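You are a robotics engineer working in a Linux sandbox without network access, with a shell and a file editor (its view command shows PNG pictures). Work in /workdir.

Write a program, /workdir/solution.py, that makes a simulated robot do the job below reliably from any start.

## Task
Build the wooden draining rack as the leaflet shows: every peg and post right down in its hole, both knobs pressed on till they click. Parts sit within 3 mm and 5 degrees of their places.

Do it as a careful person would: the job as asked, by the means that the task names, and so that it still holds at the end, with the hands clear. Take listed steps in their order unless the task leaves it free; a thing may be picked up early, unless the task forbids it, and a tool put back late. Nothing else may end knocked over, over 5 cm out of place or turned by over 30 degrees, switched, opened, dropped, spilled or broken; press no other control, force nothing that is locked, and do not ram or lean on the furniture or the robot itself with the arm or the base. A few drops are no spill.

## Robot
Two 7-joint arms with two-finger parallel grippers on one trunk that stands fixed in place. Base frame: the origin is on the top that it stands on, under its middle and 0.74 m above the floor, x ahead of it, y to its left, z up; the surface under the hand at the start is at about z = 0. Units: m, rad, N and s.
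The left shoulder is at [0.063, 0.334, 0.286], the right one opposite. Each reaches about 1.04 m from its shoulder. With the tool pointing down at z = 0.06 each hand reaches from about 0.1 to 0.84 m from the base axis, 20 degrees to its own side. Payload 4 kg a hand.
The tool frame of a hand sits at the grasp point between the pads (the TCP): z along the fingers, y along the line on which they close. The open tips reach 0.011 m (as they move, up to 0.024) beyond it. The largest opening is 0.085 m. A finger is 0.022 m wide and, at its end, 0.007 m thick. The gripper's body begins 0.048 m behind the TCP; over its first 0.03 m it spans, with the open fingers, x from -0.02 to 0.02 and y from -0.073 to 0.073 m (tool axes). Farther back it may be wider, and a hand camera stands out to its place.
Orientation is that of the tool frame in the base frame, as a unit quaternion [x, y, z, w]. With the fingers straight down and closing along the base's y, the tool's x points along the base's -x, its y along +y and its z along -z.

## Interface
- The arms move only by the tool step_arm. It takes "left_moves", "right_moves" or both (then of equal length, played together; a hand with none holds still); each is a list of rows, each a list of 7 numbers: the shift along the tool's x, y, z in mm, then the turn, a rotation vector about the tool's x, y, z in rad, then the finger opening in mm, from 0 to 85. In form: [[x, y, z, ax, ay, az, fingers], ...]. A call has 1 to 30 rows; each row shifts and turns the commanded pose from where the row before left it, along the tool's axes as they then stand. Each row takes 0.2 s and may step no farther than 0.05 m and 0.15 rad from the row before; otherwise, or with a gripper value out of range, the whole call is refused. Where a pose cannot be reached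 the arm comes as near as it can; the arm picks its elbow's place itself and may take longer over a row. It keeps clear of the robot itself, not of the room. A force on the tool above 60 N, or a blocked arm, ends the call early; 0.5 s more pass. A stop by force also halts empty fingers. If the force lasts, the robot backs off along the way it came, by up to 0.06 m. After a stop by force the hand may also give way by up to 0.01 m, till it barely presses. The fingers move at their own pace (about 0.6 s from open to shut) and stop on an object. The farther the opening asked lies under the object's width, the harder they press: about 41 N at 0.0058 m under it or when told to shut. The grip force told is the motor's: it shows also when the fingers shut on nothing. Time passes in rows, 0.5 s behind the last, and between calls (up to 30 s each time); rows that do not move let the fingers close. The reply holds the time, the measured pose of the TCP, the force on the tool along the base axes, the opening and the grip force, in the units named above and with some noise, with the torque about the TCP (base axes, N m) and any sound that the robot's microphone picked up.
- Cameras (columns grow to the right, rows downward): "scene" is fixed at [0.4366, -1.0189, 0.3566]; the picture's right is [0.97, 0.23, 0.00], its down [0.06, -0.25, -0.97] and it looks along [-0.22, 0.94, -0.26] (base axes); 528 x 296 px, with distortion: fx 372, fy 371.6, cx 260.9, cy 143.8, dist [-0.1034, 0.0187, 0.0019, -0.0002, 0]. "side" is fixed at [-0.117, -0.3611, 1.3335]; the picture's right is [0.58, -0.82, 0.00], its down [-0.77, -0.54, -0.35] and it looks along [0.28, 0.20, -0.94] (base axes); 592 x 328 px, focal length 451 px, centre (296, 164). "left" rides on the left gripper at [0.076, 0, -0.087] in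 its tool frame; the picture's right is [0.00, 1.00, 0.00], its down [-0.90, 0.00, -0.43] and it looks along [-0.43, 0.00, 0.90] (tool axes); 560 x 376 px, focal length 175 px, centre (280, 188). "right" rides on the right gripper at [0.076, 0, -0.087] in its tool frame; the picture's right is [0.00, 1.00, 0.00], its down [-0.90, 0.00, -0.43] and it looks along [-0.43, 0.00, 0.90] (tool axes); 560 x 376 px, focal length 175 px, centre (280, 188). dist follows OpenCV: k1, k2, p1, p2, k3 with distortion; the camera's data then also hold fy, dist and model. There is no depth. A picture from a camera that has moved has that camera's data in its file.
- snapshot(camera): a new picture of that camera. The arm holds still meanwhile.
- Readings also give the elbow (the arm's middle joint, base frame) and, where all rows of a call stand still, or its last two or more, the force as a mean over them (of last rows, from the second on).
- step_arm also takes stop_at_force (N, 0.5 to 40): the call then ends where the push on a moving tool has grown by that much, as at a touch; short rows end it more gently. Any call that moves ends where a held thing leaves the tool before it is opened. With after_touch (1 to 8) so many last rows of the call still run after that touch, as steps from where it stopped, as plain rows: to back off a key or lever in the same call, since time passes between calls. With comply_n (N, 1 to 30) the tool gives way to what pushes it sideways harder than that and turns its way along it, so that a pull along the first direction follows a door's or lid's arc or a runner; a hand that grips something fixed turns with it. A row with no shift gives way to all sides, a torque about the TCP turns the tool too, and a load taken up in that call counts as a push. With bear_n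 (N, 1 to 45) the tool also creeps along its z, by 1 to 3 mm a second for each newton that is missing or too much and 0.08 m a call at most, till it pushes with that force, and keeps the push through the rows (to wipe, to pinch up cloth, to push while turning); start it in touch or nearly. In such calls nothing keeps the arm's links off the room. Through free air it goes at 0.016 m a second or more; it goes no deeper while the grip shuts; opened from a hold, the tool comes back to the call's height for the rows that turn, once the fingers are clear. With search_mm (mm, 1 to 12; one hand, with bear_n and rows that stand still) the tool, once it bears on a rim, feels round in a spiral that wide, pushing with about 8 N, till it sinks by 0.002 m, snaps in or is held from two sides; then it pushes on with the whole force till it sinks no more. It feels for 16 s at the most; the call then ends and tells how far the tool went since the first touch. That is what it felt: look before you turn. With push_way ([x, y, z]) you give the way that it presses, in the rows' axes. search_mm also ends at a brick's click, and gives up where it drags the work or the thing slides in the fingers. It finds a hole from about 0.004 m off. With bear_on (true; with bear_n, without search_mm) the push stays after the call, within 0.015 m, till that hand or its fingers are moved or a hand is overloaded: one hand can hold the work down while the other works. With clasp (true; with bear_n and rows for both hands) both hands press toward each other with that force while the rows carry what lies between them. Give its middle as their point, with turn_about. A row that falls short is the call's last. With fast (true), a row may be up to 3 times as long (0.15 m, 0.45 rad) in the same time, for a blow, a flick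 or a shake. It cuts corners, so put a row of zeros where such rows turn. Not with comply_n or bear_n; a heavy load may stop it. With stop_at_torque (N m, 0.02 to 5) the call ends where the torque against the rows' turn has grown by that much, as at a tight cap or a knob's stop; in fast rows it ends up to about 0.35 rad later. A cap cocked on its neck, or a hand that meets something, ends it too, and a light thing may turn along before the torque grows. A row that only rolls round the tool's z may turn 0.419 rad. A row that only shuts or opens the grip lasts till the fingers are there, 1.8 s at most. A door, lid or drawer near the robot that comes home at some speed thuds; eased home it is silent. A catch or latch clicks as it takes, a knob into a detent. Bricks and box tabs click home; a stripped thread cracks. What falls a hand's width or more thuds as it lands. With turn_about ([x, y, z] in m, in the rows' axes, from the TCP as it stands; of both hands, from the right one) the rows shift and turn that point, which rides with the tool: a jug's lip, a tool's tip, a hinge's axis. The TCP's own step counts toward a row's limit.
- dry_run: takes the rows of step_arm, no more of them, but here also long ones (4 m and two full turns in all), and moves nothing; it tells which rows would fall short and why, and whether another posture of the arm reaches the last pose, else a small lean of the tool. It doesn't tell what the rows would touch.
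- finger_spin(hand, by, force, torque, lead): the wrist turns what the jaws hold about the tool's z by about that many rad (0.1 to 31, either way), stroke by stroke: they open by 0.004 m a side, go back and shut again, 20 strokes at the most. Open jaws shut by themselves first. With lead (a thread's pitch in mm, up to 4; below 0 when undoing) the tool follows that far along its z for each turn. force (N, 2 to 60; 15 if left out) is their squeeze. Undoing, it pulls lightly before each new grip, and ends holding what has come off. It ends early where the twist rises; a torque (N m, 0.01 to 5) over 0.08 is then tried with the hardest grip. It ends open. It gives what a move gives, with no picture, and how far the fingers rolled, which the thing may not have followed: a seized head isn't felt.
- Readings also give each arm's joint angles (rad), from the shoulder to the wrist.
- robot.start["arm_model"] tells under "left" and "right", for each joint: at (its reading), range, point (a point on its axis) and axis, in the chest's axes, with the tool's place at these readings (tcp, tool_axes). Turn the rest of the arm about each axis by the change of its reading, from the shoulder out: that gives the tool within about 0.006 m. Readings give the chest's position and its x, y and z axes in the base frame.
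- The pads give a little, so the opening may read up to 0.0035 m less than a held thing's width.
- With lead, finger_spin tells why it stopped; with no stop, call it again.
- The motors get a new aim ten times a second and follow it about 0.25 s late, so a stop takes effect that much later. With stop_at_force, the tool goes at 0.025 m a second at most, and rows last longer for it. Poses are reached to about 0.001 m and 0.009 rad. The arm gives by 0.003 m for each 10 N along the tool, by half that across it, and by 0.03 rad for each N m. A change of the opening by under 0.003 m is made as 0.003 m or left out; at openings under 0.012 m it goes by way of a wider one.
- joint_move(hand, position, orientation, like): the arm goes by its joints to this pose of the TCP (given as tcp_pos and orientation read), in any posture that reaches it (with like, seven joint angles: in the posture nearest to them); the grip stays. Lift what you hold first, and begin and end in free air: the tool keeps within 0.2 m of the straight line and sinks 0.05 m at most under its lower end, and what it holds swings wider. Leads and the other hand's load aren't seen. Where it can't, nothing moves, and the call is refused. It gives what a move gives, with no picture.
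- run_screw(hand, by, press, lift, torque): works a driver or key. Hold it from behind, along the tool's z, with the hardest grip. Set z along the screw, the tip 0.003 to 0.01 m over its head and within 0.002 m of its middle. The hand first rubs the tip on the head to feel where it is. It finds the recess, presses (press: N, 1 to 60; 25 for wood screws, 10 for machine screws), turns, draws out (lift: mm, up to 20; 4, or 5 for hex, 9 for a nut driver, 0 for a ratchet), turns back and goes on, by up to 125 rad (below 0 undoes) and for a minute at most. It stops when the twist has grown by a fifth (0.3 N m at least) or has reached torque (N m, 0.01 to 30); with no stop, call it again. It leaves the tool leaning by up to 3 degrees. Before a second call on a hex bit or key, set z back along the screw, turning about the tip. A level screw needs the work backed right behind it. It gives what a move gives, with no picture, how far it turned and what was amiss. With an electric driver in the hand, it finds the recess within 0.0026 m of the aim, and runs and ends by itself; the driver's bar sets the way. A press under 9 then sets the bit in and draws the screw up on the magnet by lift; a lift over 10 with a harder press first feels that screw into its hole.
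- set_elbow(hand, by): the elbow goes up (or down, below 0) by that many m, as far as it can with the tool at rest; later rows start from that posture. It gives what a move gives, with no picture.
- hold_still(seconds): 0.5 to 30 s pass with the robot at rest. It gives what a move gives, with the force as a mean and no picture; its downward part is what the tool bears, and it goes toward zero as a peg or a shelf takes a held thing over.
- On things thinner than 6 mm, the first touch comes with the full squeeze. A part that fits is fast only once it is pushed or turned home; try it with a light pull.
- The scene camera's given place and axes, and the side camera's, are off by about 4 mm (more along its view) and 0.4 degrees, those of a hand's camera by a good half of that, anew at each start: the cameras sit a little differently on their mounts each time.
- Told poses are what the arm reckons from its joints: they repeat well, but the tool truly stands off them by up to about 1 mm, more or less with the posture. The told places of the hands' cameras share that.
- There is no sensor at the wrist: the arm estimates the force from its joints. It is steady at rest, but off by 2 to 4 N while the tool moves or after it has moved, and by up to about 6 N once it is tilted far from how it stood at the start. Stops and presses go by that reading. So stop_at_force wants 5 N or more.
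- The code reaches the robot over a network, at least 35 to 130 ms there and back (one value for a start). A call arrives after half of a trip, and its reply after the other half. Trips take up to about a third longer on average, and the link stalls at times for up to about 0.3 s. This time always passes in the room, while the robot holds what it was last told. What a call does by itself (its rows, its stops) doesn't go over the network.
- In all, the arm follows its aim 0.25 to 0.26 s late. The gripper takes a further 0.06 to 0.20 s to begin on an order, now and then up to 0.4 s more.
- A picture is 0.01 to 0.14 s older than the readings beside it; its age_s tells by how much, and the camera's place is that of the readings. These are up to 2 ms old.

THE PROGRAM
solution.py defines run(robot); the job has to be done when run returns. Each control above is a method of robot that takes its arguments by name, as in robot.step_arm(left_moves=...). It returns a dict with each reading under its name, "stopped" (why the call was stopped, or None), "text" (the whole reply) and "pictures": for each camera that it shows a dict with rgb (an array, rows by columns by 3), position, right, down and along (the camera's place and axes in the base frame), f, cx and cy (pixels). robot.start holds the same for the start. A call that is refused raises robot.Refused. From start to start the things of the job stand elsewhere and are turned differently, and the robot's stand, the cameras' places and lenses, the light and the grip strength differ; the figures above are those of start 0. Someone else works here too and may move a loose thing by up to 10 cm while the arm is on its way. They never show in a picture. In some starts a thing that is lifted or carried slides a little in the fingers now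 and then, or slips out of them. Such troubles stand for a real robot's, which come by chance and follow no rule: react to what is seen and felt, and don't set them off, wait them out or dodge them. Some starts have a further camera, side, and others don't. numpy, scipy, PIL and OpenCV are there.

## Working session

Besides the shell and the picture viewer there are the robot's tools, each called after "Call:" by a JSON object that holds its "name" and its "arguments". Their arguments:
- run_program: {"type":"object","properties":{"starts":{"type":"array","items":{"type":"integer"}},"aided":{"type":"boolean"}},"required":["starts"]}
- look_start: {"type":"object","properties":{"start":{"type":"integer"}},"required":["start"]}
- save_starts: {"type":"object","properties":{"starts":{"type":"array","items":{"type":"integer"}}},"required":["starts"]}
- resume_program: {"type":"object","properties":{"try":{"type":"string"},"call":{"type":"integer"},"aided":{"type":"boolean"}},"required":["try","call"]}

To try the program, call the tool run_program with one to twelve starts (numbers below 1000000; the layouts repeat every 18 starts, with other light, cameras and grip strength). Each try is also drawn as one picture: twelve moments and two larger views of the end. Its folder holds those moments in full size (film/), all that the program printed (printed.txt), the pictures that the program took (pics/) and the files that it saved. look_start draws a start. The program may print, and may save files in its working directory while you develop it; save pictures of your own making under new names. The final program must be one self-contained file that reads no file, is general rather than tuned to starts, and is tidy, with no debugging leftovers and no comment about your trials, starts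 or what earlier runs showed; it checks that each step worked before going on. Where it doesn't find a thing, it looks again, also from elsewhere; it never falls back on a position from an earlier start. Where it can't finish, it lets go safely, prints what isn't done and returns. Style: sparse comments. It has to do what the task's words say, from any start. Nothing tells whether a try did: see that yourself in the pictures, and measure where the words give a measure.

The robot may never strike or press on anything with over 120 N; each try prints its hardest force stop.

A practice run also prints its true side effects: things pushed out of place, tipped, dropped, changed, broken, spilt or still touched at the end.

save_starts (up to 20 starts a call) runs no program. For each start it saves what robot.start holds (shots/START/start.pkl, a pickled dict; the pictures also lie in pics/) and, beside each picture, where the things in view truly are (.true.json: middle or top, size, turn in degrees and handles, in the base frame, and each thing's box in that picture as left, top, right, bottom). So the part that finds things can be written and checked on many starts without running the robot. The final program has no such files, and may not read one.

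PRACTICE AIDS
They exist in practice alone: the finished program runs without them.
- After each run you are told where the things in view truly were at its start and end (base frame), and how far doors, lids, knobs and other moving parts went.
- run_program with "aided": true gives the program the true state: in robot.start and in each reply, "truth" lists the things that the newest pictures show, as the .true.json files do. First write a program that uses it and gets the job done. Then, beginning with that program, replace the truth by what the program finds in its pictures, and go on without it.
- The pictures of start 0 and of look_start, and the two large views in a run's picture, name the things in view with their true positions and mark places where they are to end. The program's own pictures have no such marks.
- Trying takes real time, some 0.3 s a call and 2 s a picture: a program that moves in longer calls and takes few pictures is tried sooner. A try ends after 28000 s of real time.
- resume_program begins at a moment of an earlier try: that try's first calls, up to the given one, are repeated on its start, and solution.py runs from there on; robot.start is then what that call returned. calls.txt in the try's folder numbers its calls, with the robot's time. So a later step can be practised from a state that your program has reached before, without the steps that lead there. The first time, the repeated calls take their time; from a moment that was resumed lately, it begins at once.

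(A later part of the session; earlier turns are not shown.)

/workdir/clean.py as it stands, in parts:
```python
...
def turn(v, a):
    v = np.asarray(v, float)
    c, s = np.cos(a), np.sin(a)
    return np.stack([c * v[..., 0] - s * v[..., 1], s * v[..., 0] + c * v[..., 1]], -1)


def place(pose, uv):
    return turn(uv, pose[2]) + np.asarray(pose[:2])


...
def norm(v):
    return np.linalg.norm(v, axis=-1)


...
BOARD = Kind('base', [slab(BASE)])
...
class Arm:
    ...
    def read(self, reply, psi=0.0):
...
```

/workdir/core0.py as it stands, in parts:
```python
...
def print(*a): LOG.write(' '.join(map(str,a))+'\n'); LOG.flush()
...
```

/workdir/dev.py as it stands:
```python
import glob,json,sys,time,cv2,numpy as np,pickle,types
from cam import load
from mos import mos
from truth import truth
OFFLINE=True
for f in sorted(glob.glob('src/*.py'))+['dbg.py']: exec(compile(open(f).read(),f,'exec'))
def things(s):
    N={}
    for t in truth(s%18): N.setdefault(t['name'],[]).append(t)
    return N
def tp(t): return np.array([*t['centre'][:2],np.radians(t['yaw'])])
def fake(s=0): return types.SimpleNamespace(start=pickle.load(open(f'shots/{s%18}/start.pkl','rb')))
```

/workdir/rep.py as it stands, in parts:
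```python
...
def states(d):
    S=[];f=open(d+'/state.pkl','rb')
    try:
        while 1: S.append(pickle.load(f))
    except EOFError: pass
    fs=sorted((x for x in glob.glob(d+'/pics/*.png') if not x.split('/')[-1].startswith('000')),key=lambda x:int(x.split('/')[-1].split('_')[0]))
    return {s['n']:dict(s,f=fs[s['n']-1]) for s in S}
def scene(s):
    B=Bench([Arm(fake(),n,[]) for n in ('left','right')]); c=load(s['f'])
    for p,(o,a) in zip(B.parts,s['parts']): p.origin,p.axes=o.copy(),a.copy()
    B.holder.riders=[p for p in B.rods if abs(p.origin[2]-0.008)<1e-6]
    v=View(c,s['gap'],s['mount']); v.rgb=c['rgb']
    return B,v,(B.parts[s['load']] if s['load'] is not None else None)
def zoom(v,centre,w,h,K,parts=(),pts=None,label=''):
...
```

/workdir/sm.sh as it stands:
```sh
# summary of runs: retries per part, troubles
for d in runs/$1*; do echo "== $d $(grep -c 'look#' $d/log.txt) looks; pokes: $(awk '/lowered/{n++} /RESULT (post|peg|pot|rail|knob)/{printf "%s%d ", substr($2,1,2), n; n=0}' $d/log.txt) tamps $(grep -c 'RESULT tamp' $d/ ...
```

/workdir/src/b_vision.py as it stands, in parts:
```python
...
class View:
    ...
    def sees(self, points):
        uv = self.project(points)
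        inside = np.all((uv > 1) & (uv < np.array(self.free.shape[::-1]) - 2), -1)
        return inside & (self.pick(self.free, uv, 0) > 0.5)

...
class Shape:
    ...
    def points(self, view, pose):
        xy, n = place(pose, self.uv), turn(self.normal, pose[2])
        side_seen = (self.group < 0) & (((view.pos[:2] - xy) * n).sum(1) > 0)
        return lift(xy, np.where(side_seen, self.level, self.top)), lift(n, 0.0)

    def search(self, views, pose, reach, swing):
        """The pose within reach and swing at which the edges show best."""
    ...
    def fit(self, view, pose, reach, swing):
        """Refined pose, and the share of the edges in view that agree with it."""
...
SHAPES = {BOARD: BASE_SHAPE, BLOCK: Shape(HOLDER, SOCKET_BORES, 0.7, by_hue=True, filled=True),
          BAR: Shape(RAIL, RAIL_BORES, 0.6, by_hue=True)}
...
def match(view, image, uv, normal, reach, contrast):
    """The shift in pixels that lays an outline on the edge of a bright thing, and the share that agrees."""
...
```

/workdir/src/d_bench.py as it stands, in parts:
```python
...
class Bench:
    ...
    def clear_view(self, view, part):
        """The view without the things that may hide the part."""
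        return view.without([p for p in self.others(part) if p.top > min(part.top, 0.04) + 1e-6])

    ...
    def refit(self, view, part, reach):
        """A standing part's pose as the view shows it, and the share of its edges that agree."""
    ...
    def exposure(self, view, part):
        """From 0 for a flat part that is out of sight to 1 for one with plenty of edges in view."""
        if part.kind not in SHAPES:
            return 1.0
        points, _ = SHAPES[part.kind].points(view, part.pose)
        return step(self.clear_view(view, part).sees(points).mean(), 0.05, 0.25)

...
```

Call:
{"name": "run_program", "arguments": {"starts": [2008,2012,2013,2014,2015,2016,2021,2023]}}

```text
start 2008: the program ran to its end; ended at 764 s after 520 calls; force stops 0; side effects: none; picture: runs/038_start2008/film.png
truly, at the start (base frame, m): rack base middle [0.25, -0.014, 0.015], turned -21.0 degrees; plate peg middle [0.15, 0.169, 0.056], turned -79.0 degrees; plate peg middle [0.141, 0.213, 0.056], turned -79.0 degrees; plate peg middle [0.194, 0.177, 0.056], turned -79.0 degrees; plate peg middle [0.185, 0.221, 0.056], turned -79.0 degrees; plate peg middle [0.238, 0.186, 0.056], turned -79.0 degrees; plate peg middle [0.229, 0.23, 0.056], turned -79.0 degrees; plate peg middle [0.282, 0.195, 0.056], turned -79.0 degrees; plate peg middle [0.273, 0.239, 0.056], turned -79.0 degrees; rail post middle [0.326, 0.204, 0.089], turned -79.0 degrees; rail post middle [0.318, 0.248, 0.089], turned -79.0 degrees; cloth rail middle [0.467, -0.024, 0.007], turned -84.0 degrees; cutlery pot middle [0.364, -0.271, 0.048], turned -166.0 degrees; rail knob middle [0.229, -0.196, 0.013], turned 61.0 degrees; rail knob middle [0.187, -0.321, 0.013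], turned -30.0 degrees; rack leaflet middle [0.631, 0.056, 0.133], turned -89.0 degrees
truly, at the end (base frame, m): rack base middle [0.25, -0.014, 0.015], turned -21.0 degrees; plate peg middle [0.2, -0.044, 0.058], turned -115.0 degrees; plate peg middle [0.238, -0.059, 0.058], turned -71.0 degrees; plate peg middle [0.126, -0.015, 0.058], turned -127.0 degrees; plate peg middle [0.163, -0.029, 0.058], turned -112.0 degrees; plate peg middle [0.222, 0.01, 0.058], turned -155.0 degrees; plate peg middle [0.259, -0.005, 0.058], turned -176.0 degrees; plate peg middle [0.147, 0.039, 0.058], turned -161.0 degrees; plate peg middle [0.184, 0.025, 0.058], turned 163.0 degrees; rail post middle [0.149, 0.081, 0.091], turned -80.0 degrees; rail post middle [0.388, -0.012, 0.091], turned 116.0 degrees; cloth rail middle [0.269, 0.034, 0.152], turned -21.0 degrees; cutlery pot middle [0.322, -0.063, 0.058], turned 47.0 degrees; rail knob middle [0.388, -0.012, 0.172], turned 13.0 degrees; rail knob middle [0.149, 0.081, 0.172], turned 146.0 degrees; white pizza box lid flap middle [0.308, 0.715, 0.002], turned to 0.0 degrees (shut 90.0, open 0.0)
truly, parts that move: white pizza box lid flap turns from 90 (shut) to 0 (open) degrees: 0 at the start, 0 to 0 on the way, 0 at the end
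Looking again: the rail slipped out of the fingers

start 2012: the program ran to its end; ended at 677 s after 456 calls; force stops 0; side effects: none; picture: runs/038_start2012/film.png
truly, at the start (base frame, m): rack base middle [0.286, -0.037, 0.015], turned -93.0 degrees; plate peg middle [0.243, 0.197, 0.056], turned -102.0 degrees; plate peg middle [0.252, 0.241, 0.056], turned -102.0 degrees; plate peg middle [0.286, 0.187, 0.056], turned -102.0 degrees; plate peg middle [0.296, 0.231, 0.056], turned -102.0 degrees; plate peg middle [0.33, 0.177, 0.056], turned -102.0 degrees; plate peg middle [0.34, 0.221, 0.056], turned -102.0 degrees; plate peg middle [0.374, 0.168, 0.056], turned -102.0 degrees; plate peg middle [0.384, 0.212, 0.056], turned -102.0 degrees; rail post middle [0.418, 0.158, 0.089], turned -102.0 degrees; rail post middle [0.428, 0.202, 0.089], turned -102.0 degrees; cloth rail middle [0.42, -0.204, 0.007], turned 91.0 degrees; cutlery pot middle [0.316, -0.259, 0.048], turned -125.0 degrees; rail knob middle [0.191, -0.223, 0.013], turned 82.0 degrees; rail knob middle [0.152, -0.292, 0.013], turned 177.0 degrees; rack leaflet middle [0.581, -0.031, 0.133], turned -91.0 degrees
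truly, at the end (base frame, m): rack base middle [0.286, -0.037, 0.015], turned -93.0 degrees; plate peg middle [0.241, 0.0, 0.058], turned -103.0 degrees; plate peg middle [0.239, -0.04, 0.058], turned 162.0 degrees; plate peg middle [0.245, 0.08, 0.058], turned -23.0 degrees; plate peg middle [0.244, 0.04, 0.058], turned 150.0 degrees; plate peg middle [0.299, -0.003, 0.058], turned 122.0 degrees; plate peg middle [0.297, -0.043, 0.058], turned 93.0 degrees; plate peg middle [0.303, 0.077, 0.058], turned -78.0 degrees; plate peg middle [0.302, 0.037, 0.058], turned 125.0 degrees; rail post middle [0.344, 0.088, 0.091], turned -99.0 degrees; rail post middle [0.332, -0.167, 0.091], turned 95.0 degrees; cloth rail middle [0.339, -0.039, 0.152], turned 87.0 degrees; cutlery pot middle [0.261, -0.122, 0.058], turned -39.0 degrees; rail knob middle [0.332, -0.167, 0.172], turned 160.0 degrees; rail knob middle [0.344, 0.088, 0.172], turned 20.0 degrees; base seal middle [0.238, -0.53, 0.023], turned -90.0 degrees
truly, parts that move: white pizza box lid flap turns from 90 (shut) to 0 (open) degrees: 0 at the start, 0 to 0 on the way, 0 at the end

start 2013: the program ran to its end; ended at 718 s after 471 calls; force stops 0; side effects: none; picture: runs/038_start2013/film.png
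truly, at the start (base frame, m): rack base middle [0.224, -0.028, 0.015], turned -63.0 degrees; plate peg middle [0.151, 0.241, 0.056], turned -108.0 degrees; plate peg middle [0.165, 0.283, 0.056], turned -108.0 degrees; plate peg middle [0.194, 0.227, 0.056], turned -108.0 degrees; plate peg middle [0.208, 0.269, 0.056], turned -108.0 degrees; plate peg middle [0.236, 0.213, 0.056], turned -108.0 degrees; plate peg middle [0.25, 0.256, 0.056], turned -108.0 degrees; plate peg middle [0.279, 0.199, 0.056], turned -108.0 degrees; plate peg middle [0.293, 0.242, 0.056], turned -108.0 degrees; rail post middle [0.322, 0.185, 0.089], turned -108.0 degrees; rail post middle [0.336, 0.228, 0.089], turned -108.0 degrees; cloth rail middle [0.399, -0.046, 0.007], turned -92.0 degrees; cutlery pot middle [0.383, -0.27, 0.048], turned 122.0 degrees; rail knob middle [0.282, -0.317, 0.013], turned -78.0 degrees; rail knob middle [0.111, -0.23, 0.013], turned 162.0 degrees; rack leaflet middle [0.551, 0.041, 0.133], turned -95.0 degrees
truly, at the end (base frame, m): rack base middle [0.224, -0.028, 0.015], turned -63.0 degrees; plate peg middle [0.167, -0.018, 0.058], turned -142.0 degrees; plate peg middle [0.185, -0.053, 0.058], turned -156.0 degrees; plate peg middle [0.131, 0.053, 0.058], turned 179.0 degrees; plate peg middle [0.149, 0.018, 0.058], turned -177.0 degrees; plate peg middle [0.219, 0.008, 0.058], turned 142.0 degrees; plate peg middle [0.237, -0.027, 0.058], turned 124.0 degrees; plate peg middle [0.183, 0.08, 0.058], turned 161.0 degrees; plate peg middle [0.201, 0.044, 0.058], turned 118.0 degrees; rail post middle [0.213, 0.11, 0.091], turned -89.0 degrees; rail post middle [0.328, -0.119, 0.091], turned 135.0 degrees; cloth rail middle [0.27, -0.005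, 0.152], turned -63.0 degrees; cutlery pot middle [0.244, -0.113, 0.058], turned -123.0 degrees; rail knob middle [0.328, -0.119, 0.172], turned 54.0 degrees; rail knob middle [0.213, 0.11, 0.172], turned 76.0 degrees; base seal middle [0.238, -0.53, 0.023], turned -90.0 degrees
truly, parts that move: white pizza box lid flap turns from 90 (shut) to 0 (open) degrees: 0 at the start, 0 to 0 on the way, 0 at the end

start 2014: the program ran to its end; ended at 1089 s after 638 calls; force stops 0; side effects: none; picture: runs/038_start2014/film.png
truly, at the start (base frame, m): rack base middle [0.281, 0.034, 0.015], turned -88.0 degrees; plate peg middle [0.183, 0.237, 0.056], turned -72.0 degrees; plate peg middle [0.169, 0.28, 0.056], turned -72.0 degrees; plate peg middle [0.226, 0.251, 0.056], turned -72.0 degrees; plate peg middle [0.211, 0.294, 0.056], turned -72.0 degrees; plate peg middle [0.268, 0.265, 0.056], turned -72.0 degrees; plate peg middle [0.254, 0.308, 0.056], turned -72.0 degrees; plate peg middle [0.311, 0.28, 0.056], turned -72.0 degrees; plate peg middle [0.297, 0.322, 0.056], turned -72.0 degrees; rail post middle [0.354, 0.294, 0.089], turned -72.0 degrees; rail post middle [0.34, 0.337, 0.089], turned -72.0 degrees; cloth rail middle [0.419, 0.02, 0.007], turned 97.0 degrees; cutlery pot middle [0.322, -0.233, 0.048], turned -157.0 degrees; rail knob middle [0.137, -0.053, 0.013], turned 86.0 degrees; rail knob middle [0.214, -0.347, 0.013], turned 116.0 degrees; rack leaflet middle [0.604, 0.045, 0.133], turned -96.0 degrees
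truly, at the end (base frame, m): rack base middle [0.281, 0.034, 0.015], turned -88.0 degrees; plate peg middle [0.233, 0.066, 0.058], turned -105.0 degrees; plate peg middle [0.235, 0.027, 0.058], turned -163.0 degrees; plate peg middle [0.23, 0.146, 0.058], turned 158.0 degrees; plate peg middle [0.232, 0.106, 0.058], turned 179.0 degrees; plate peg middle [0.291, 0.069, 0.058], turned 131.0 degrees; plate peg middle [0.293, 0.029, 0.058], turned 117.0 degrees; plate peg middle [0.288, 0.149, 0.058], turned 170.0 degrees; plate peg middle [0.289, 0.109, 0.058], turned 92.0 degrees; rail post middle [0.328, 0.164, 0.091], turned -34.0 degrees; rail post middle [0.338, -0.092, 0.091], turned -132.0 degrees; cloth rail middle [0.333, 0.036, 0.152], turned 93.0 degrees; cutlery pot middle [0.264, -0.053, 0.058], turned -142.0 degrees; rail knob middle [0.328, 0.164, 0.172], turned 139.0 degrees; rail knob middle [0.338, -0.092, 0.172], turned -118.0 degrees; plinth ring middle [0.273, -0.765, 0.007], turned -90.0 degrees
truly, parts that move: white pizza box lid flap turns from 90 (shut) to 0 (open) degrees: 0 at the start, 0 to 0 on the way, 0 at the end
Looking again: the rail is not where it was
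Looking again: the knob does not go onto its post

start 2015: the program ran to its end; ended at 698 s after 446 calls; force stops 0; side effects: none; picture: runs/038_start2015/film.png
truly, at the start (base frame, m): rack base middle [0.238, 0.025, 0.015], turned 122.0 degrees; plate peg middle [0.18, 0.233, 0.056], turned -90.0 degrees; plate peg middle [0.18, 0.278, 0.056], turned -90.0 degrees; plate peg middle [0.225, 0.232, 0.056], turned -90.0 degrees; plate peg middle [0.225, 0.277, 0.056], turned -90.0 degrees; plate peg middle [0.27, 0.232, 0.056], turned -90.0 degrees; plate peg middle [0.27, 0.277, 0.056], turned -90.0 degrees; plate peg middle [0.315, 0.232, 0.056], turned -90.0 degrees; plate peg middle [0.315, 0.277, 0.056], turned -90.0 degrees; rail post middle [0.36, 0.231, 0.089], turned -90.0 degrees; rail post middle [0.36, 0.276, 0.089], turned -90.0 degrees; cloth rail middle [0.422, 0.03, 0.007], turned 86.0 degrees; cutlery pot middle [0.448, -0.301, 0.048], turned 78.0 degrees; rail knob middle [0.355, -0.21, 0.013], turned -92.0 degrees; rail knob middle [0.265, -0.18, 0.013], turned -175.0 degrees; rack leaflet middle [0.605, 0.02, 0.133], turned -88.0 degrees
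truly, at the end (base frame, m): rack base middle [0.238, 0.025, 0.015], turned 122.0 degrees; plate peg middle [0.295, 0.019, 0.058], turned 25.0 degrees; plate peg middle [0.274, 0.053, 0.058], turned -23.0 degrees; plate peg middle [0.337, -0.049, 0.058], turned -68.0 degrees; plate peg middle [0.316, -0.015, 0.058], turned 16.0 degrees; plate peg middle [0.246, -0.011, 0.058], turned -18.0 degrees; plate peg middle [0.225, 0.023, 0.058], turned -58.0 degrees; plate peg middle [0.288, -0.079, 0.058], turned 6.0 degrees; plate peg middle [0.267, -0.045, 0.058], turned -53.0 degrees; rail post middle [0.261, -0.111, 0.091], turned -59.0 degrees; rail post middle [0.126, 0.107, 0.091], turned -153.0 degrees; cloth rail middle [0.194, -0.002, 0.152], turned 121.0 degrees; cutlery pot middle [0.211, 0.108, 0.058], turned 44.0 degrees; rail knob middle [0.261, -0.111, 0.172], turned -16.0 degrees; rail knob middle [0.126, 0.107, 0.172], turned 88.0 degrees; plinth ring middle [0.273, -0.765, 0.007], turned -90.0 degrees
truly, parts that move: white pizza box right lid wing turns from 90 (shut) to 0 (open) degrees: 0 at the start, 0 to 0 on the way, 0 at the end

start 2016: the program ran to its end; ended at 801 s after 542 calls; force stops 0; side effects: none; picture: runs/038_start2016/film.png
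truly, at the start (base frame, m): rack base middle [0.276, -0.2, 0.015], turned -68.0 degrees; plate peg middle [0.143, 0.075, 0.056], turned -106.0 degrees; plate peg middle [0.155, 0.118, 0.056], turned -106.0 degrees; plate peg middle [0.186, 0.062, 0.056], turned -106.0 degrees; plate peg middle [0.198, 0.106, 0.056], turned -106.0 degrees; plate peg middle [0.23, 0.05, 0.056], turned -106.0 degrees; plate peg middle [0.242, 0.094, 0.056], turned -106.0 degrees; plate peg middle [0.273, 0.038, 0.056], turned -106.0 degrees; plate peg middle [0.285, 0.082, 0.056], turned -106.0 degrees; rail post middle [0.316, 0.026, 0.089], turned -106.0 degrees; rail post middle [0.328, 0.07, 0.089], turned -106.0 degrees; cloth rail middle [0.446, -0.182, 0.007], turned 85.0 degrees; cutlery pot middle [0.342, -0.429, 0.048], turned -92.0 degrees; rail knob middle [0.132, -0.431, 0.013], turned -11.0 degrees; rail knob middle [0.13, -0.506, 0.013], turned -84.0 degrees; rack leaflet middle [0.588, -0.193, 0.133], turned -91.0 degrees
truly, at the end (base frame, m): rack base middle [0.276, -0.2, 0.015], turned -68.0 degrees; plate peg middle [0.221, -0.185, 0.058], turned -59.0 degrees; plate peg middle [0.235, -0.222, 0.058], turned -79.0 degrees; plate peg middle [0.19, -0.111, 0.058], turned 159.0 degrees; plate peg middle [0.206, -0.148, 0.058], turned -137.0 degrees; plate peg middle [0.274, -0.164, 0.058], turned 137.0 degrees; plate peg middle [0.289, -0.2, 0.058], turned 115.0 degrees; plate peg middle [0.244, -0.089, 0.058], turned 116.0 degrees; plate peg middle [0.259, -0.126, 0.058], turned 117.0 degrees; rail post middle [0.276, -0.062, 0.091], turned -108.0 degrees; rail post middle [0.372, -0.3, 0.091], turned -92.0 degrees; cloth rail middle [0.325, -0.18, 0.152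], turned 112.0 degrees; cutlery pot middle [0.289, -0.288, 0.058], turned -171.0 degrees; rail knob middle [0.373, -0.3, 0.172], turned -166.0 degrees; rail knob middle [0.276, -0.062, 0.172], turned 42.0 degrees; swivel spout middle [0.362, -0.59, 0.057], turned -180.0 degrees
truly, parts that move: white pizza box lid flap turns from 90 (shut) to 0 (open) degrees: 0 at the start, 0 to 0 on the way, 0 at the end; white pizza box right lid wing turns from 90 (shut) to 0 (open) degrees: 0 at the start, 0 to 0 on the way, 0 at the end
Looking again: the pot is not where it was

start 2021: the program ran to its end; ended at 1076 s after 653 calls; force stops 0; side effects: none; picture: runs/038_start2021/film.png
truly, at the start (base frame, m): rack base middle [0.203, -0.006, 0.015], turned -90.0 degrees; plate peg middle [0.129, 0.218, 0.056], turned -96.0 degrees; plate peg middle [0.134, 0.263, 0.056], turned -96.0 degrees; plate peg middle [0.174, 0.213, 0.056], turned -96.0 degrees; plate peg middle [0.179, 0.258, 0.056], turned -96.0 degrees; plate peg middle [0.219, 0.208, 0.056], turned -96.0 degrees; plate peg middle [0.224, 0.253, 0.056], turned -96.0 degrees; plate peg middle [0.264, 0.204, 0.056], turned -96.0 degrees; plate peg middle [0.268, 0.249, 0.056], turned -96.0 degrees; rail post middle [0.308, 0.199, 0.089], turned -96.0 degrees; rail post middle [0.313, 0.244, 0.089], turned -96.0 degrees; cloth rail middle [0.368, -0.065, 0.007], turned 84.0 degrees; cutlery pot middle [0.019, -0.094, 0.048], turned 105.0 degrees; rail knob middle [0.237, -0.241, 0.013], turned 124.0 degrees; rail knob middle [0.017, -0.241, 0.013], turned -47.0 degrees; rack leaflet middle [0.537, 0.01, 0.133], turned -90.0 degrees
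truly, at the end (base frame, m): rack base middle [0.203, -0.006, 0.015], turned -90.0 degrees; plate peg middle [0.157, 0.029, 0.058], turned -133.0 degrees; plate peg middle [0.157, -0.011, 0.058], turned -138.0 degrees; plate peg middle [0.157, 0.109, 0.058], turned -122.0 degrees; plate peg middle [0.157, 0.069, 0.058], turned 168.0 degrees; plate peg middle [0.215, 0.029, 0.058], turned 130.0 degrees; plate peg middle [0.215, -0.011, 0.058], turned 115.0 degrees; plate peg middle [0.215, 0.109, 0.058], turned 78.0 degrees; plate peg middle [0.215, 0.069, 0.058], turned 97.0 degrees; rail post middle [0.255, 0.123, 0.091], turned -91.0 degrees; rail post middle [0.255, -0.134, 0.091], turned 124.0 degrees; cloth rail middle [0.256, -0.006, 0.152], turned 90.0 degrees; cutlery pot middle [0.183, -0.091, 0.058], turned -65.0 degrees; rail knob middle [0.255, -0.134, 0.172], turned 72.0 degrees; rail knob middle [0.255, 0.123, 0.172], turned -176.0 degrees; tap cartridge middle [0.258, -0.765, 0.034], turned -90.0 degrees
truly, parts that move: white pizza box lid flap turns from 90 (shut) to 0 (open) degrees: 0 at the start, 0 to 0 on the way, 0 at the end
Looking again: the pot slipped out of the fingers

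start 2023: the program ran to its end; ended at 956 s after 636 calls; force stops 0; side effects: none; picture: runs/038_start2023/film.png
truly, at the start (base frame, m): rack base middle [0.142, -0.168, 0.015], turned 8.0 degrees; plate peg middle [0.173, 0.084, 0.056], turned -129.0 degrees; plate peg middle [0.202, 0.119, 0.056], turned -129.0 degrees; plate peg middle [0.208, 0.056, 0.056], turned -129.0 degrees; plate peg middle [0.236, 0.091, 0.056], turned -129.0 degrees; plate peg middle [0.243, 0.028, 0.056], turned -129.0 degrees; plate peg middle [0.271, 0.063, 0.056], turned -129.0 degrees; plate peg middle [0.278, 0.0, 0.056], turned -129.0 degrees; plate peg middle [0.306, 0.035, 0.056], turned -129.0 degrees; rail post middle [0.313, -0.029, 0.089], turned -129.0 degrees; rail post middle [0.341, 0.006, 0.089], turned -129.0 degrees; cloth rail middle [0.392, -0.242, 0.007], turned -83.0 degrees; cutlery pot middle [0.291, -0.407, 0.048], turned 179.0 degrees; rail knob middle [0.163, -0.293, 0.013], turned -88.0 degrees; rail knob middle [0.073, -0.42, 0.013], turned -2.0 degrees; rack leaflet middle [0.548, -0.111, 0.133], turned -88.0 degrees
truly, at the end (base frame, m): rack base middle [0.142, -0.168, 0.015], turned 8.0 degrees; plate peg middle [0.114, -0.218, 0.058], turned -64.0 degrees; plate peg middle [0.153, -0.213, 0.058], turned -157.0 degrees; plate peg middle [0.034, -0.229, 0.058], turned 107.0 degrees; plate peg middle [0.074, -0.224, 0.058], turned -91.0 degrees; plate peg middle [0.106, -0.161, 0.058], turned -151.0 degrees; plate peg middle [0.145, -0.156, 0.058], turned -162.0 degrees; plate peg middle [0.026, -0.172, 0.058], turned 46.0 degrees; plate peg middle [0.066, -0.166, 0.058], turned -174.0 degrees; rail post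 middle [0.008, -0.134, 0.091], turned -166.0 degrees; rail post middle [0.262, -0.1, 0.091], turned -140.0 degrees; cloth rail middle [0.135, -0.117, 0.152], turned -172.0 degrees; cutlery pot middle [0.229, -0.177, 0.058], turned 150.0 degrees; rail knob middle [0.008, -0.134, 0.172], turned -69.0 degrees; rail knob middle [0.262, -0.1, 0.172], turned -96.0 degrees; swivel spout middle [0.312, -0.54, 0.057], turned -180.0 degrees
truly, parts that move: white pizza box right lid wing turns from 90 (shut) to 0 (open) degrees: 0 at the start, 0 to 0 on the way, 0 at the end
Looking again: the knob is not where it was
```

```bash
cd /workdir; sh sm.sh 038; n=$(grep -n "TROUBLE the knob does not" runs/038_start2014/log.txt | cut -d: -f1); sed -n $((n-62)),$((n+8))p runs/038_start2014/log.txt | cut -c1-190
```

```text
== runs/038_start2008 117 looks; pokes: po1 po1 ra1 kn1 kn1 pe1 pe1 pe1 pe1 pe1 pe1 pe1 pe1 po1  tamps 0 swings 0 maxcost 50.332 the rail slipped out of the fingers;
== runs/038_start2012 98 looks; pokes: po1 po1 ra1 kn1 kn1 pe1 pe1 pe1 pe1 pe1 pe1 pe1 pe1 po1  tamps 0 swings 0 maxcost 52.195 
== runs/038_start2013 102 looks; pokes: po1 po3 ra1 kn1 kn1 pe1 pe1 pe1 pe1 pe1 pe1 pe1 pe1 po1  tamps 0 swings 0 maxcost 50.750 
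== runs/038_start2014 129 looks; pokes: po1 po1 ra1 kn1 kn4 pe1 pe1 pe1 pe1 pe1 pe1 pe1 pe1 po1  tamps 0 swings 0 maxcost 51.515 the rail is not where it was;the knob does not go onto its post;
== runs/038_start2015 98 looks; pokes: po1 po1 ra1 kn1 kn1 pe1 pe1 pe1 pe1 pe1 pe1 pe1 pe1 po1  tamps 0 swings 0 maxcost 44.050 
== runs/038_start2016 117 looks; pokes: po1 po1 ra1 kn1 kn1 pe1 pe1 pe1 pe1 pe1 pe1 pe1 pe1 po1  tamps 0 swings 0 maxcost 49.770 the pot is not where it was;
== runs/038_start2021 135 looks; pokes: po1 po1 ra1 kn1 kn1 pe1 pe1 pe1 pe1 pe1 pe1 pe1 pe1 po1  tamps 3 swings 0 maxcost 54.828 the pot slipped out of the fingers;
== runs/038_start2023 125 looks; pokes: po1 po1 ra1 kn1 kn1 pe1 pe1 pe1 pe1 pe1 pe1 pe1 pe1 po1  tamps 4 swings 0 maxcost 52.744 the knob is not where it was;
   shows knob [0.384]
plan knob 50.919 left 0.042 [0.211 -0.341 0.030 -1.249 -0.300] [0.335 -0.086 0.189 -0.987 -0.300]
   dry right 19 every row is in reach
      r t440 16 [282.5 -99.3 399.8] 1.921 0.006 F0,-2,1 e706/1 g37.5    
      r t443 15 [376.8 -287.4 399.8] 0.875 0.006 F0,-1,1 e706/0 g37.5    
      r t447 15 [335.4 -493.6 399.8] -0.160 -0.002 F1,-0,1 e707/-1 g37.5    
      r t450 15 [179.4 -639.5 400.0] -1.198 -0.002 F0,-0,1 e706/0 g37.5    
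   dry left 20 left hand would fall short: row 18, 19 (row 18: the arm would meet the other arm; short by 0.2 m and 0.0 rad; another posture of the arm reaches the last pose)
   dry left 22 left hand would fall short: row 20, 21 (row 20: the arm would meet the other arm; short by 0.201 m and 0.0 rad; another posture of the arm reaches the last pose)
   dry left 21 left hand would fall short: row 19, 20 (row 19: the arm would meet the other arm; short by 0.198 m and 0.0 rad; another posture of the arm reaches the last pose)
   dry left 25 left hand would fall short: row 23, 24 (row 23: the arm would meet the other arm; short by 0.2 m and 0.0 rad; another posture of the arm reaches the last pose)
plan knob 51.515 left 0.042 [0.215 -0.342 0.030 -2.049 -0.300] [0.335 -0.086 0.189 -0.987 -0.300]
   dry left 23 every row is in reach
   dry left 31 every row is in reach
      l t456 20 [488.4 491.5 398.0] 0.108 -0.098 F-1,-2,-0 e682/9 g42.0    
      l t461 19 [572.5 58.5 397.8] -0.968 -0.191 F-1,-2,1 e639/6 g42.0    
      l t465 19 [215.9 -342.5 312.8] -2.047 -0.299 F1,-1,-1 e570/-2 g42.0    
    look#56 l
   sight knob [0.848 -0.487 0.000] 1.000
      l t476 7 [214.6 -342.5 70.9] -2.045 -0.301 F-2,-1,2 e521/-0 g42.0  {'stop_a': 12}  
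    look#57 l
   sight knob [1.096 0.087 0.000] 1.000
      l t477 1 [216.3 -342.4 71.4] -2.045 -0.308 F0,0,0 e520/2 g42.0    
      l t479 2 [216.4 -341.3 29.9] -2.045 -0.308 F-2,-1,3 e501/1 g42.0  {'stop_a': 8}  
      l t480 2 [217.0 -341.4 30.5] -2.048 -0.308 F-0,-1,0 e501/1 g23.1    
      l t482 3 [216.5 -341.6 54.7] -2.048 -0.308 F0,-1,-1 e513/1 g23.1 foot [213.9 -346.7 24.2]   
   dry left 12 every row is in reach
      l t486 19 [333.3 -89.7 224.8] -0.393 -0.308 F-2,-1,0 e648/29 g23.1 foot [338.7 -91.8 194.3]   
    look#58 l
   sight base [1.6 -0.4 -5.2] 0.617
      l t487 1 [333.3 -88.7 219.1] -0.393 -0.308 F-0,-1,-0 e647/29 g23.1 foot [338.7 -90.8 188.6] {'stop_a': 12}  
    look#59 l
   sight base [-0.7 0.2 33.5] 0.737
   gauge [2.077 -0.515 0.000] 0.971
      l t489 1 [334.4 -86.1 204.3] -0.393 -0.306 F0,1,-0 e645/29 g23.1 foot [341.8 -88.7 173.8] {'stop_a': 8}  
      l t490 1 [334.4 -87.3 204.5] -0.393 -0.308 F1,-0,-0 e644/30 g23.1 foot [341.8 -89.9 174.0] {'stop_a': 8}  
      l t491 1 [334.3 -87.2 204.5] -0.393 -0.308 F1,0,-0 e644/30 g23.1 foot [341.7 -89.8 174.0] {'stop_a': 8}  
      l t492 1 [335.3 -86.0 204.5] -0.393 -0.308 F-0,0,-1 e645/29 g23.1 foot [342.7 -88.6 174.0] {'stop_a': 8}  
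      l t492 1 [334.4 -87.3 204.5] -0.393 -0.308 F0,-0,-0 e644/30 g23.1 foot [341.8 -89.9 174.0] {'stop_a': 8}  
      l t494 6 [335.0 -87.8 200.6] -0.394 -0.316 F2,0,0 e645/28 g23.1 foot [342.6 -90.7 170.2] {'stop_a': 10} STOP  the force on the tool changed by as much as was a 
   lowered 0 [0.4 -1.4 11.2]
      l t511 3 [337.5 -88.8 200.6] -0.405 -0.311 F1,0,5 e647/25 g23.1 foot [344.9 -91.6 170.1] {'bear_n': 12, 'search': 3}  (the left tool went since the first touch: [0.002, -0.001, 0.0])
      l t512 1 [337.2 -87.5 214.8] -0.391 -0.308 F-1,0,-2 e651/24 g23.1 foot [344.6 -90.1 184.3]   
    look#60 l
   sight base [0.2 -0.0 -5.2] 0.712
   gauge [-0.274 -0.198 0.000] 0.865
      l t513 1 [334.7 -86.1 204.4] -0.388 -0.310 F1,-1,-1 e649/25 g23.1 foot [341.9 -88.8 173.9] {'stop_a': 8}  
      l t514 1 [334.0 -87.4 204.7] -0.390 -0.308 F1,1,-1 e649/25 g23.1 foot [341.2 -90.1 174.2] {'stop_a': 8}  
      l t515 1 [334.9 -87.2 204.5] -0.391 -0.308 F1,0,-2 e649/25 g23.1 foot [342.1 -90.0 174.0] {'stop_a': 8}  
      l t516 1 [334.8 -87.2 204.4] -0.388 -0.310 F1,0,-2 e649/25 g23.1 foot [342.0 -89.9 173.9] {'stop_a': 8}  
      l t517 6 [335.0 -87.0 200.9] -0.391 -0.308 F-1,-1,1 e648/25 g23.1 foot [342.2 -89.8 170.4] {'stop_a': 10} STOP  the force on the tool changed by as much as was a 
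   lowered 0 [0.5 -0.2 11.4]
      l t534 3 [335.2 -89.2 200.4] -0.403 -0.315 F-1,-0,8 e651/22 g23.1 foot [342.5 -92.2 170.0] {'bear_n': 12, 'search': 3}  (the left tool went since the first touch: [0.0, -0.002, -0.0001
      l t535 1 [333.9 -88.2 215.4] -0.388 -0.310 F0,-1,-2 e654/21 g23.1 foot [341.1 -90.9 184.9]   
    look#61 l
   sight base [0.3 -0.2 -23.2] 0.466
   gauge [0.120 0.212 0.000] 0.956
      l t536 1 [334.7 -87.1 204.1] -0.388 -0.310 F-0,-1,-1 e652/21 g23.1 foot [342.1 -89.6 173.6] {'stop_a': 8}  
      l t538 6 [335.4 -88.5 200.6] -0.387 -0.317 F-1,-1,0 e651/22 g23.1 foot [342.9 -91.2 170.2] {'stop_a': 10} STOP  the force on the tool changed by as much as was a 
   lowered 0 [1.2 -1.6 11.2]
      l t555 3 [335.3 -91.6 200.0] -0.408 -0.318 F-2,1,8 e654/18 g23.1 foot [342.7 -94.6 169.6] {'bear_n': 12, 'search': 3}  (the left tool went since the first touch: [-0.0004, -0.0031, -0.
      l t556 1 [334.5 -90.3 215.1] -0.392 -0.312 F-1,-1,-2 e657/18 g23.1 foot [341.9 -92.9 184.6]   
TROUBLE the knob does not go onto its post
set knob -5.041 [0.439 -0.226 0.031 -1.478 -0.308]
   dry left 10 every row is in reach
      l t560 12 [438.8 -226.2 100.0] -1.473 -0.312 F0,-0,0 e555/2 g23.1 foot [439.5 -234.0 69.5]   
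      l t562 2 [439.6 -225.8 44.8] -1.475 -0.310 F-2,-2,3 e530/0 g23.1 foot [440.5 -233.5 14.3] {'stop_a': 12}  
      l t566 11 [439.3 -225.7 30.3] -1.475 -0.311 F-0,-1,1 e522/1 g23.1 foot [440.2 -233.4 -0.2] {'stop_a': 6} STOP  the force on the tool changed by as much as was a 
      l t567 2 [439.2 -225.6 30.2] -1.475 -0.311 F-0,-1,0 e522/1 g38.1    
      l t568 3 [438.9 -225.1 65.1] -1.475 -0.311 F-1,0,2 e540/1 g38.1    
   dry left 18 every row is in reach
```

```bash
cd /workdir && grep -n "RESULT\|heard" runs/038_start2021/log.txt runs/038_start2023/log.txt | grep -v "RESULT p[eo][gs]" | sed 's/.*start//' | cut -c1-150; cat > /tmp/t.py <<'EOF'
from rep import *
out=[]
S=states('runs/038_start2014')
for n in (58,59,60,61):
    B,v,p=scene(S[n]); part=B.base; sh=SHAPES[BOARD]; cv=B.clear_view(v,part)
    print(n,B.exposure(v,part),[(np.round((x[0]-part.pose)*1000,1),round(x[1],2)) for x in (sh.fit(cv,part.pose,0,0),sh.fit(cv,part.pose,0.006,0.036))])
    P=sh.points(v,part.pose)[0]
    out.append(zoom(v,(280,130),380,260,2,[q for q in B.rods[:2]],P[cv.sees(P)],n))
mos(out[:2],'viz/a.png',2,1)
EOF
PYTHONPATH=.:$PYTHONPATH python3 /tmp/t.py
```

```text
2021/log.txt:203:RESULT rail [1.984 -2.497 -0.574]
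2021/log.txt:256:      l t295 6 [258.2 113.6 184.5] -1.214 0.297 F-0,3,31 e666/17 g23.2 foot [255.6 120.7 155.5] {'bear_n': 30}  (heard: snap)
2021/log.txt:257:RESULT knob [0.717 -1.294 -3.532]
2021/log.txt:258:      l t297 2 [258.5 113.3 185.8] -1.214 0.297 F-0,0,-2 e666/17 g37.5    (heard: pop)
2021/log.txt:271:      l t306 6 [257.8 118.3 207.3] -0.821 -0.016 F-1,0,37 e703/2 g0.0  {'bear_n': 38}  (heard: snap)
2021/log.txt:272:RESULT tamp knob -0.411 (snap pop snap)
2021/log.txt:299:RESULT knob [-0.0 -5.0 -6.7]
2021/log.txt:313:      l t342 6 [256.5 -139.2 207.3] -1.179 -0.027 F-2,1,38 e623/25 g0.0  {'bear_n': 38}  (heard: snap)
2021/log.txt:314:RESULT tamp knob -0.406 (snap)
2021/log.txt:645:      l t704 18 [40.4 -90.6 440.7] -0.589 0.096 F-0,1,-2 e681/5 g0.0 foot [44.2 -92.9 361.8]  STOP  the held thing left the tool; the
2021/log.txt:845:RESULT pot [0.138 -0.748 -3.396]
2021/log.txt:861:RESULT tamp pot 0.286 (snap)
2023/log.txt:215:RESULT rail [0.254 -2.280 -0.310]
2023/log.txt:263:      r t296 6 [19.9 -131.3 182.6] 0.135 0.718 F1,-1,28 e655/34 g23.1 foot [8.5 -133.0 154.9] {'bear_n': 30}  (heard: snap)
2023/log.txt:264:RESULT knob [-0.9 -0.1 -4.1]
2023/log.txt:386:      r t459 6 [258.5 -96.2 182.8] 3.350 0.307 F0,-0,29 e632/74 g24.1 foot [263.3 -95.6 152.7] {'bear_n': 30}  (heard: snap)
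2023/log.txt:387:RESULT knob [0.5 3.3 -6.3]
2023/log.txt:450:RESULT tamp peg 0.189 (snap)
2023/log.txt:499:RESULT tamp peg 0.188 (snap)
2023/log.txt:551:RESULT tamp peg 0.287 (snap)
2023/log.txt:815:RESULT pot [0.590 0.260 -3.885]
2023/log.txt:836:RESULT tamp pot -0.110 (snap)
58 0.5286885245901639 [(array([ 1.6, -0.4, -5.2]), np.float64(0.62)), (array([ 1.3,  0. , 19.4]), np.float64(0.66))]
59 0.5423497267759563 [(array([-0.4, -0.5,  1.1]), np.float64(0.54)), (array([-0.8,  0.1, 32.3]), np.float64(0.65))]
60 0.5560109289617486 [(array([ 0.2, -0. , -5.2]), np.float64(0.71)), (array([  0.4,  -0.2, -27.9]), np.float64(0.57))]
61 0.5560109289617486 [(array([  0.3,  -0.2, -23.2]), np.float64(0.47)), (array([  0.4,  -0.4, -28.3]), np.float64(0.52))]
```

View /workdir/viz/a.png

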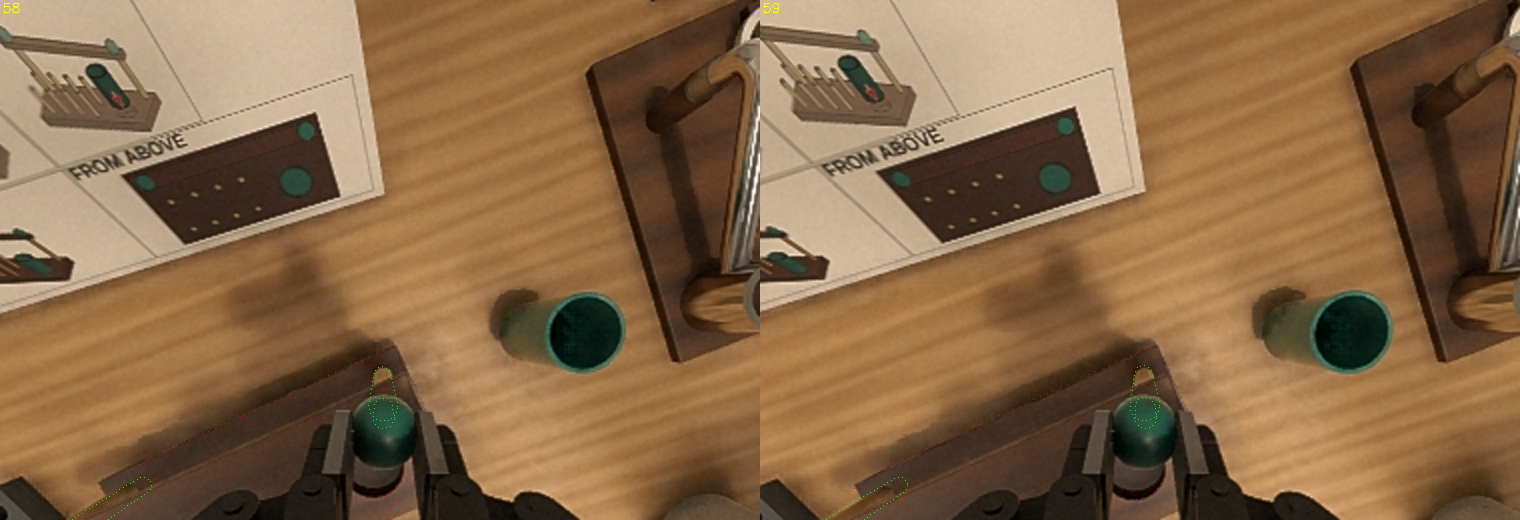

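```bash
cd /workdir && cat > /tmp/t.py <<'EOF'
from rep import *
import re
from multiprocessing import Pool
def one(d):
    try: L=open(d+'/log.txt').read().split('\n')
    except: return []
    S=states(d); R=[]
    for i,l in enumerate(L):
        m=re.match(r'\s+sight (base|holder|rail) \[(.*)\] ([\d.]+)$',l)
        if m and 'look#' in L[i-1]:
            n=int(re.search(r'#(\d+)',L[i-1])[1])
            B,v,p=scene(S[n]); part=getattr(B,m[1]); sh=SHAPES[part.kind]
            sees=B.clear_view(v,part).sees(sh.points(v,part.pose)[0])
            w=float(np.average(sees,weights=sh.weight))
            if w<0.22:
                pose,agree=B.refit(v,part,0.006)
                cam=v.tool[:2]; uv=turn(cam-part.pose[:2],-part.pose[2])
                R.append((d[-4:],n,m[1],w,int(sees[sh.group>=0].sum()),float(agree),float(1000*norm(place(pose,uv)-cam)),p and p.kind.name))
    return R
R=sum(Pool(2).map(one,sorted(glob.glob('runs/03[0-8]_*'))),[])
pickle.dump(R,open('/tmp/R.pkl','wb'))
for k in ('base','holder','rail'):
    for lo,hi in zip(np.arange(0,0.22,0.02),np.arange(0.02,0.24,0.02)):
        X=[r for r in R if r[2]==k and lo<=r[3]<hi]
        if X: print(k,'%.2f'%lo,len(X),'minagree %.2f'%min(r[5] for r in X),'big:',[(r[0],r[1],r[4],round(r[6],1),r[7]) for r in X if r[6]>2.2 and r[5]>0.5][:8], 'kinds',{r[7] for r in X})
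EOF
PYTHONPATH=.:$PYTHONPATH python3 /tmp/t.py
```

```text
base 0.02 1 minagree 0.26 big: [] kinds {'knob'}
base 0.04 6 minagree 0.49 big: [] kinds {None, 'knob'}
base 0.06 10 minagree 0.60 big: [('1004', 39, 0, 5.8, 'knob'), ('1004', 40, 1, 4.2, 'knob'), ('1004', 41, 0, 5.9, None)] kinds {None, 'knob', 'pot'}
base 0.08 47 minagree 0.37 big: [('1002', 95, 0, 2.3, None), ('1015', 34, 20, 2.8, 'knob'), ('2014', 59, 8, 3.9, 'knob')] kinds {None, 'knob', 'pot'}
base 0.10 10 minagree 0.64 big: [] kinds {None, 'knob', 'pot'}
base 0.12 14 minagree 0.73 big: [('t522', 53, 12, 2.8, 'knob')] kinds {None, 'post', 'knob', 'pot'}
base 0.14 42 minagree 0.50 big: [] kinds {'pot', None}
base 0.16 63 minagree 0.56 big: [('t547', 144, 25, 2.7, 'pot'), ('1009', 92, 21, 2.7, 'pot'), ('1011', 129, 29, 3.1, 'pot')] kinds {None, 'knob', 'pot', 'peg'}
base 0.18 42 minagree 0.57 big: [('t449', 92, 26, 2.3, 'pot'), ('1007', 115, 26, 2.2, 'pot')] kinds {None, 'pot', 'post', 'knob', 'peg'}
base 0.20 50 minagree 0.72 big: [('1011', 23, 38, 2.4, 'post')] kinds {None, 'post', 'knob', 'peg'}
holder 0.12 2 minagree 0.88 big: [] kinds {None}
holder 0.14 80 minagree 0.67 big: [('t441', 15, 0, 2.6, None), ('t557', 15, 0, 2.4, None), ('1015', 15, 0, 3.4, None), ('1015', 88, 20, 4.5, None), ('1016', 15, 0, 2.2, None), ('2008', 15, 0, 2.3, None), ('2023', 15, 0, 2.9, None)] kinds {None}
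holder 0.18 35 minagree 0.83 big: [] kinds {None}
holder 0.20 30 minagree 0.68 big: [('1013', 21, 20, 2.9, None)] kinds {None}
```

```bash
cd /workdir && grep -n "def exposure" -A22 src/d_bench.py && grep -n "exposure" src/*.py && cat ed.py fin.sh mk.sh
```

```text
133:    def exposure(self, view, part):
134-        """From 0 for a flat part that is out of sight to 1 for one with plenty of edges in view."""
135-        if part.kind not in SHAPES:
136-            return 1.0
137-        points, _ = SHAPES[part.kind].points(view, part.pose)
138-        return step(self.clear_view(view, part).sees(points).mean(), 0.05, 0.25)
139-
140-    def nearest(self, views, point):
141-        return sorted(views, key=lambda v: norm(v.pos - point) - v.sees(point))
142-
143-    def area(self, part):
144-        return self.table & (norm(COARSE.xy - part.origin[:2]) < part.range)
145-
146-    def stayed(self, views, part):
147-        """Tells whether the part is still where it was, and if so corrects its place."""
148-        if part.range > 0.2:
149-            return False
150-        pose, agree = self.locate(views, part, 0.005)
151-        note('   stayed', part.kind.name, (pose - part.pose) * 1000, agree)
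152-        if agree > 0.65:
153-            part.put(pose)
154-        return agree > 0.65
155-
src/d_bench.py:127:        (pose, agree), exposure = self.refit(view, part, 0.006), self.exposure(view, part)
src/d_bench.py:129:        if min(agree, exposure) > 0.5:
src/d_bench.py:131:        return agree >= (0.15 if part in self.confirmed else 0.4) * exposure
src/d_bench.py:133:    def exposure(self, view, part):
def sub(f,a,b):
    s=open(f).read(); assert a in s,(f,a); open(f,'w').write(s.replace(a,b))
def cut(f,a,b,new):
    s=open(f).read(); i=s.index(a); j=s.index(b,i) if b else len(s); open(f,'w').write(s[:i]+new+s[j:])
G,V,A,B,E=['src/'+x for x in ('a_geom.py','b_vision.py','c_arm.py','d_bench.py','e_move.py')]
F,T,J=['src/'+x for x in ('d_afallen.py','f_tidy.py','g_job.py')]
cat src/*.py | grep -vE "^\s*note(_move)?\(" > clean.py && python3 -m py_compile clean.py && python3 lint.py clean.py && wc -l clean.py
cat src/*.py dbg.py $1 > solution.py && python3 -m py_compile solution.py
```

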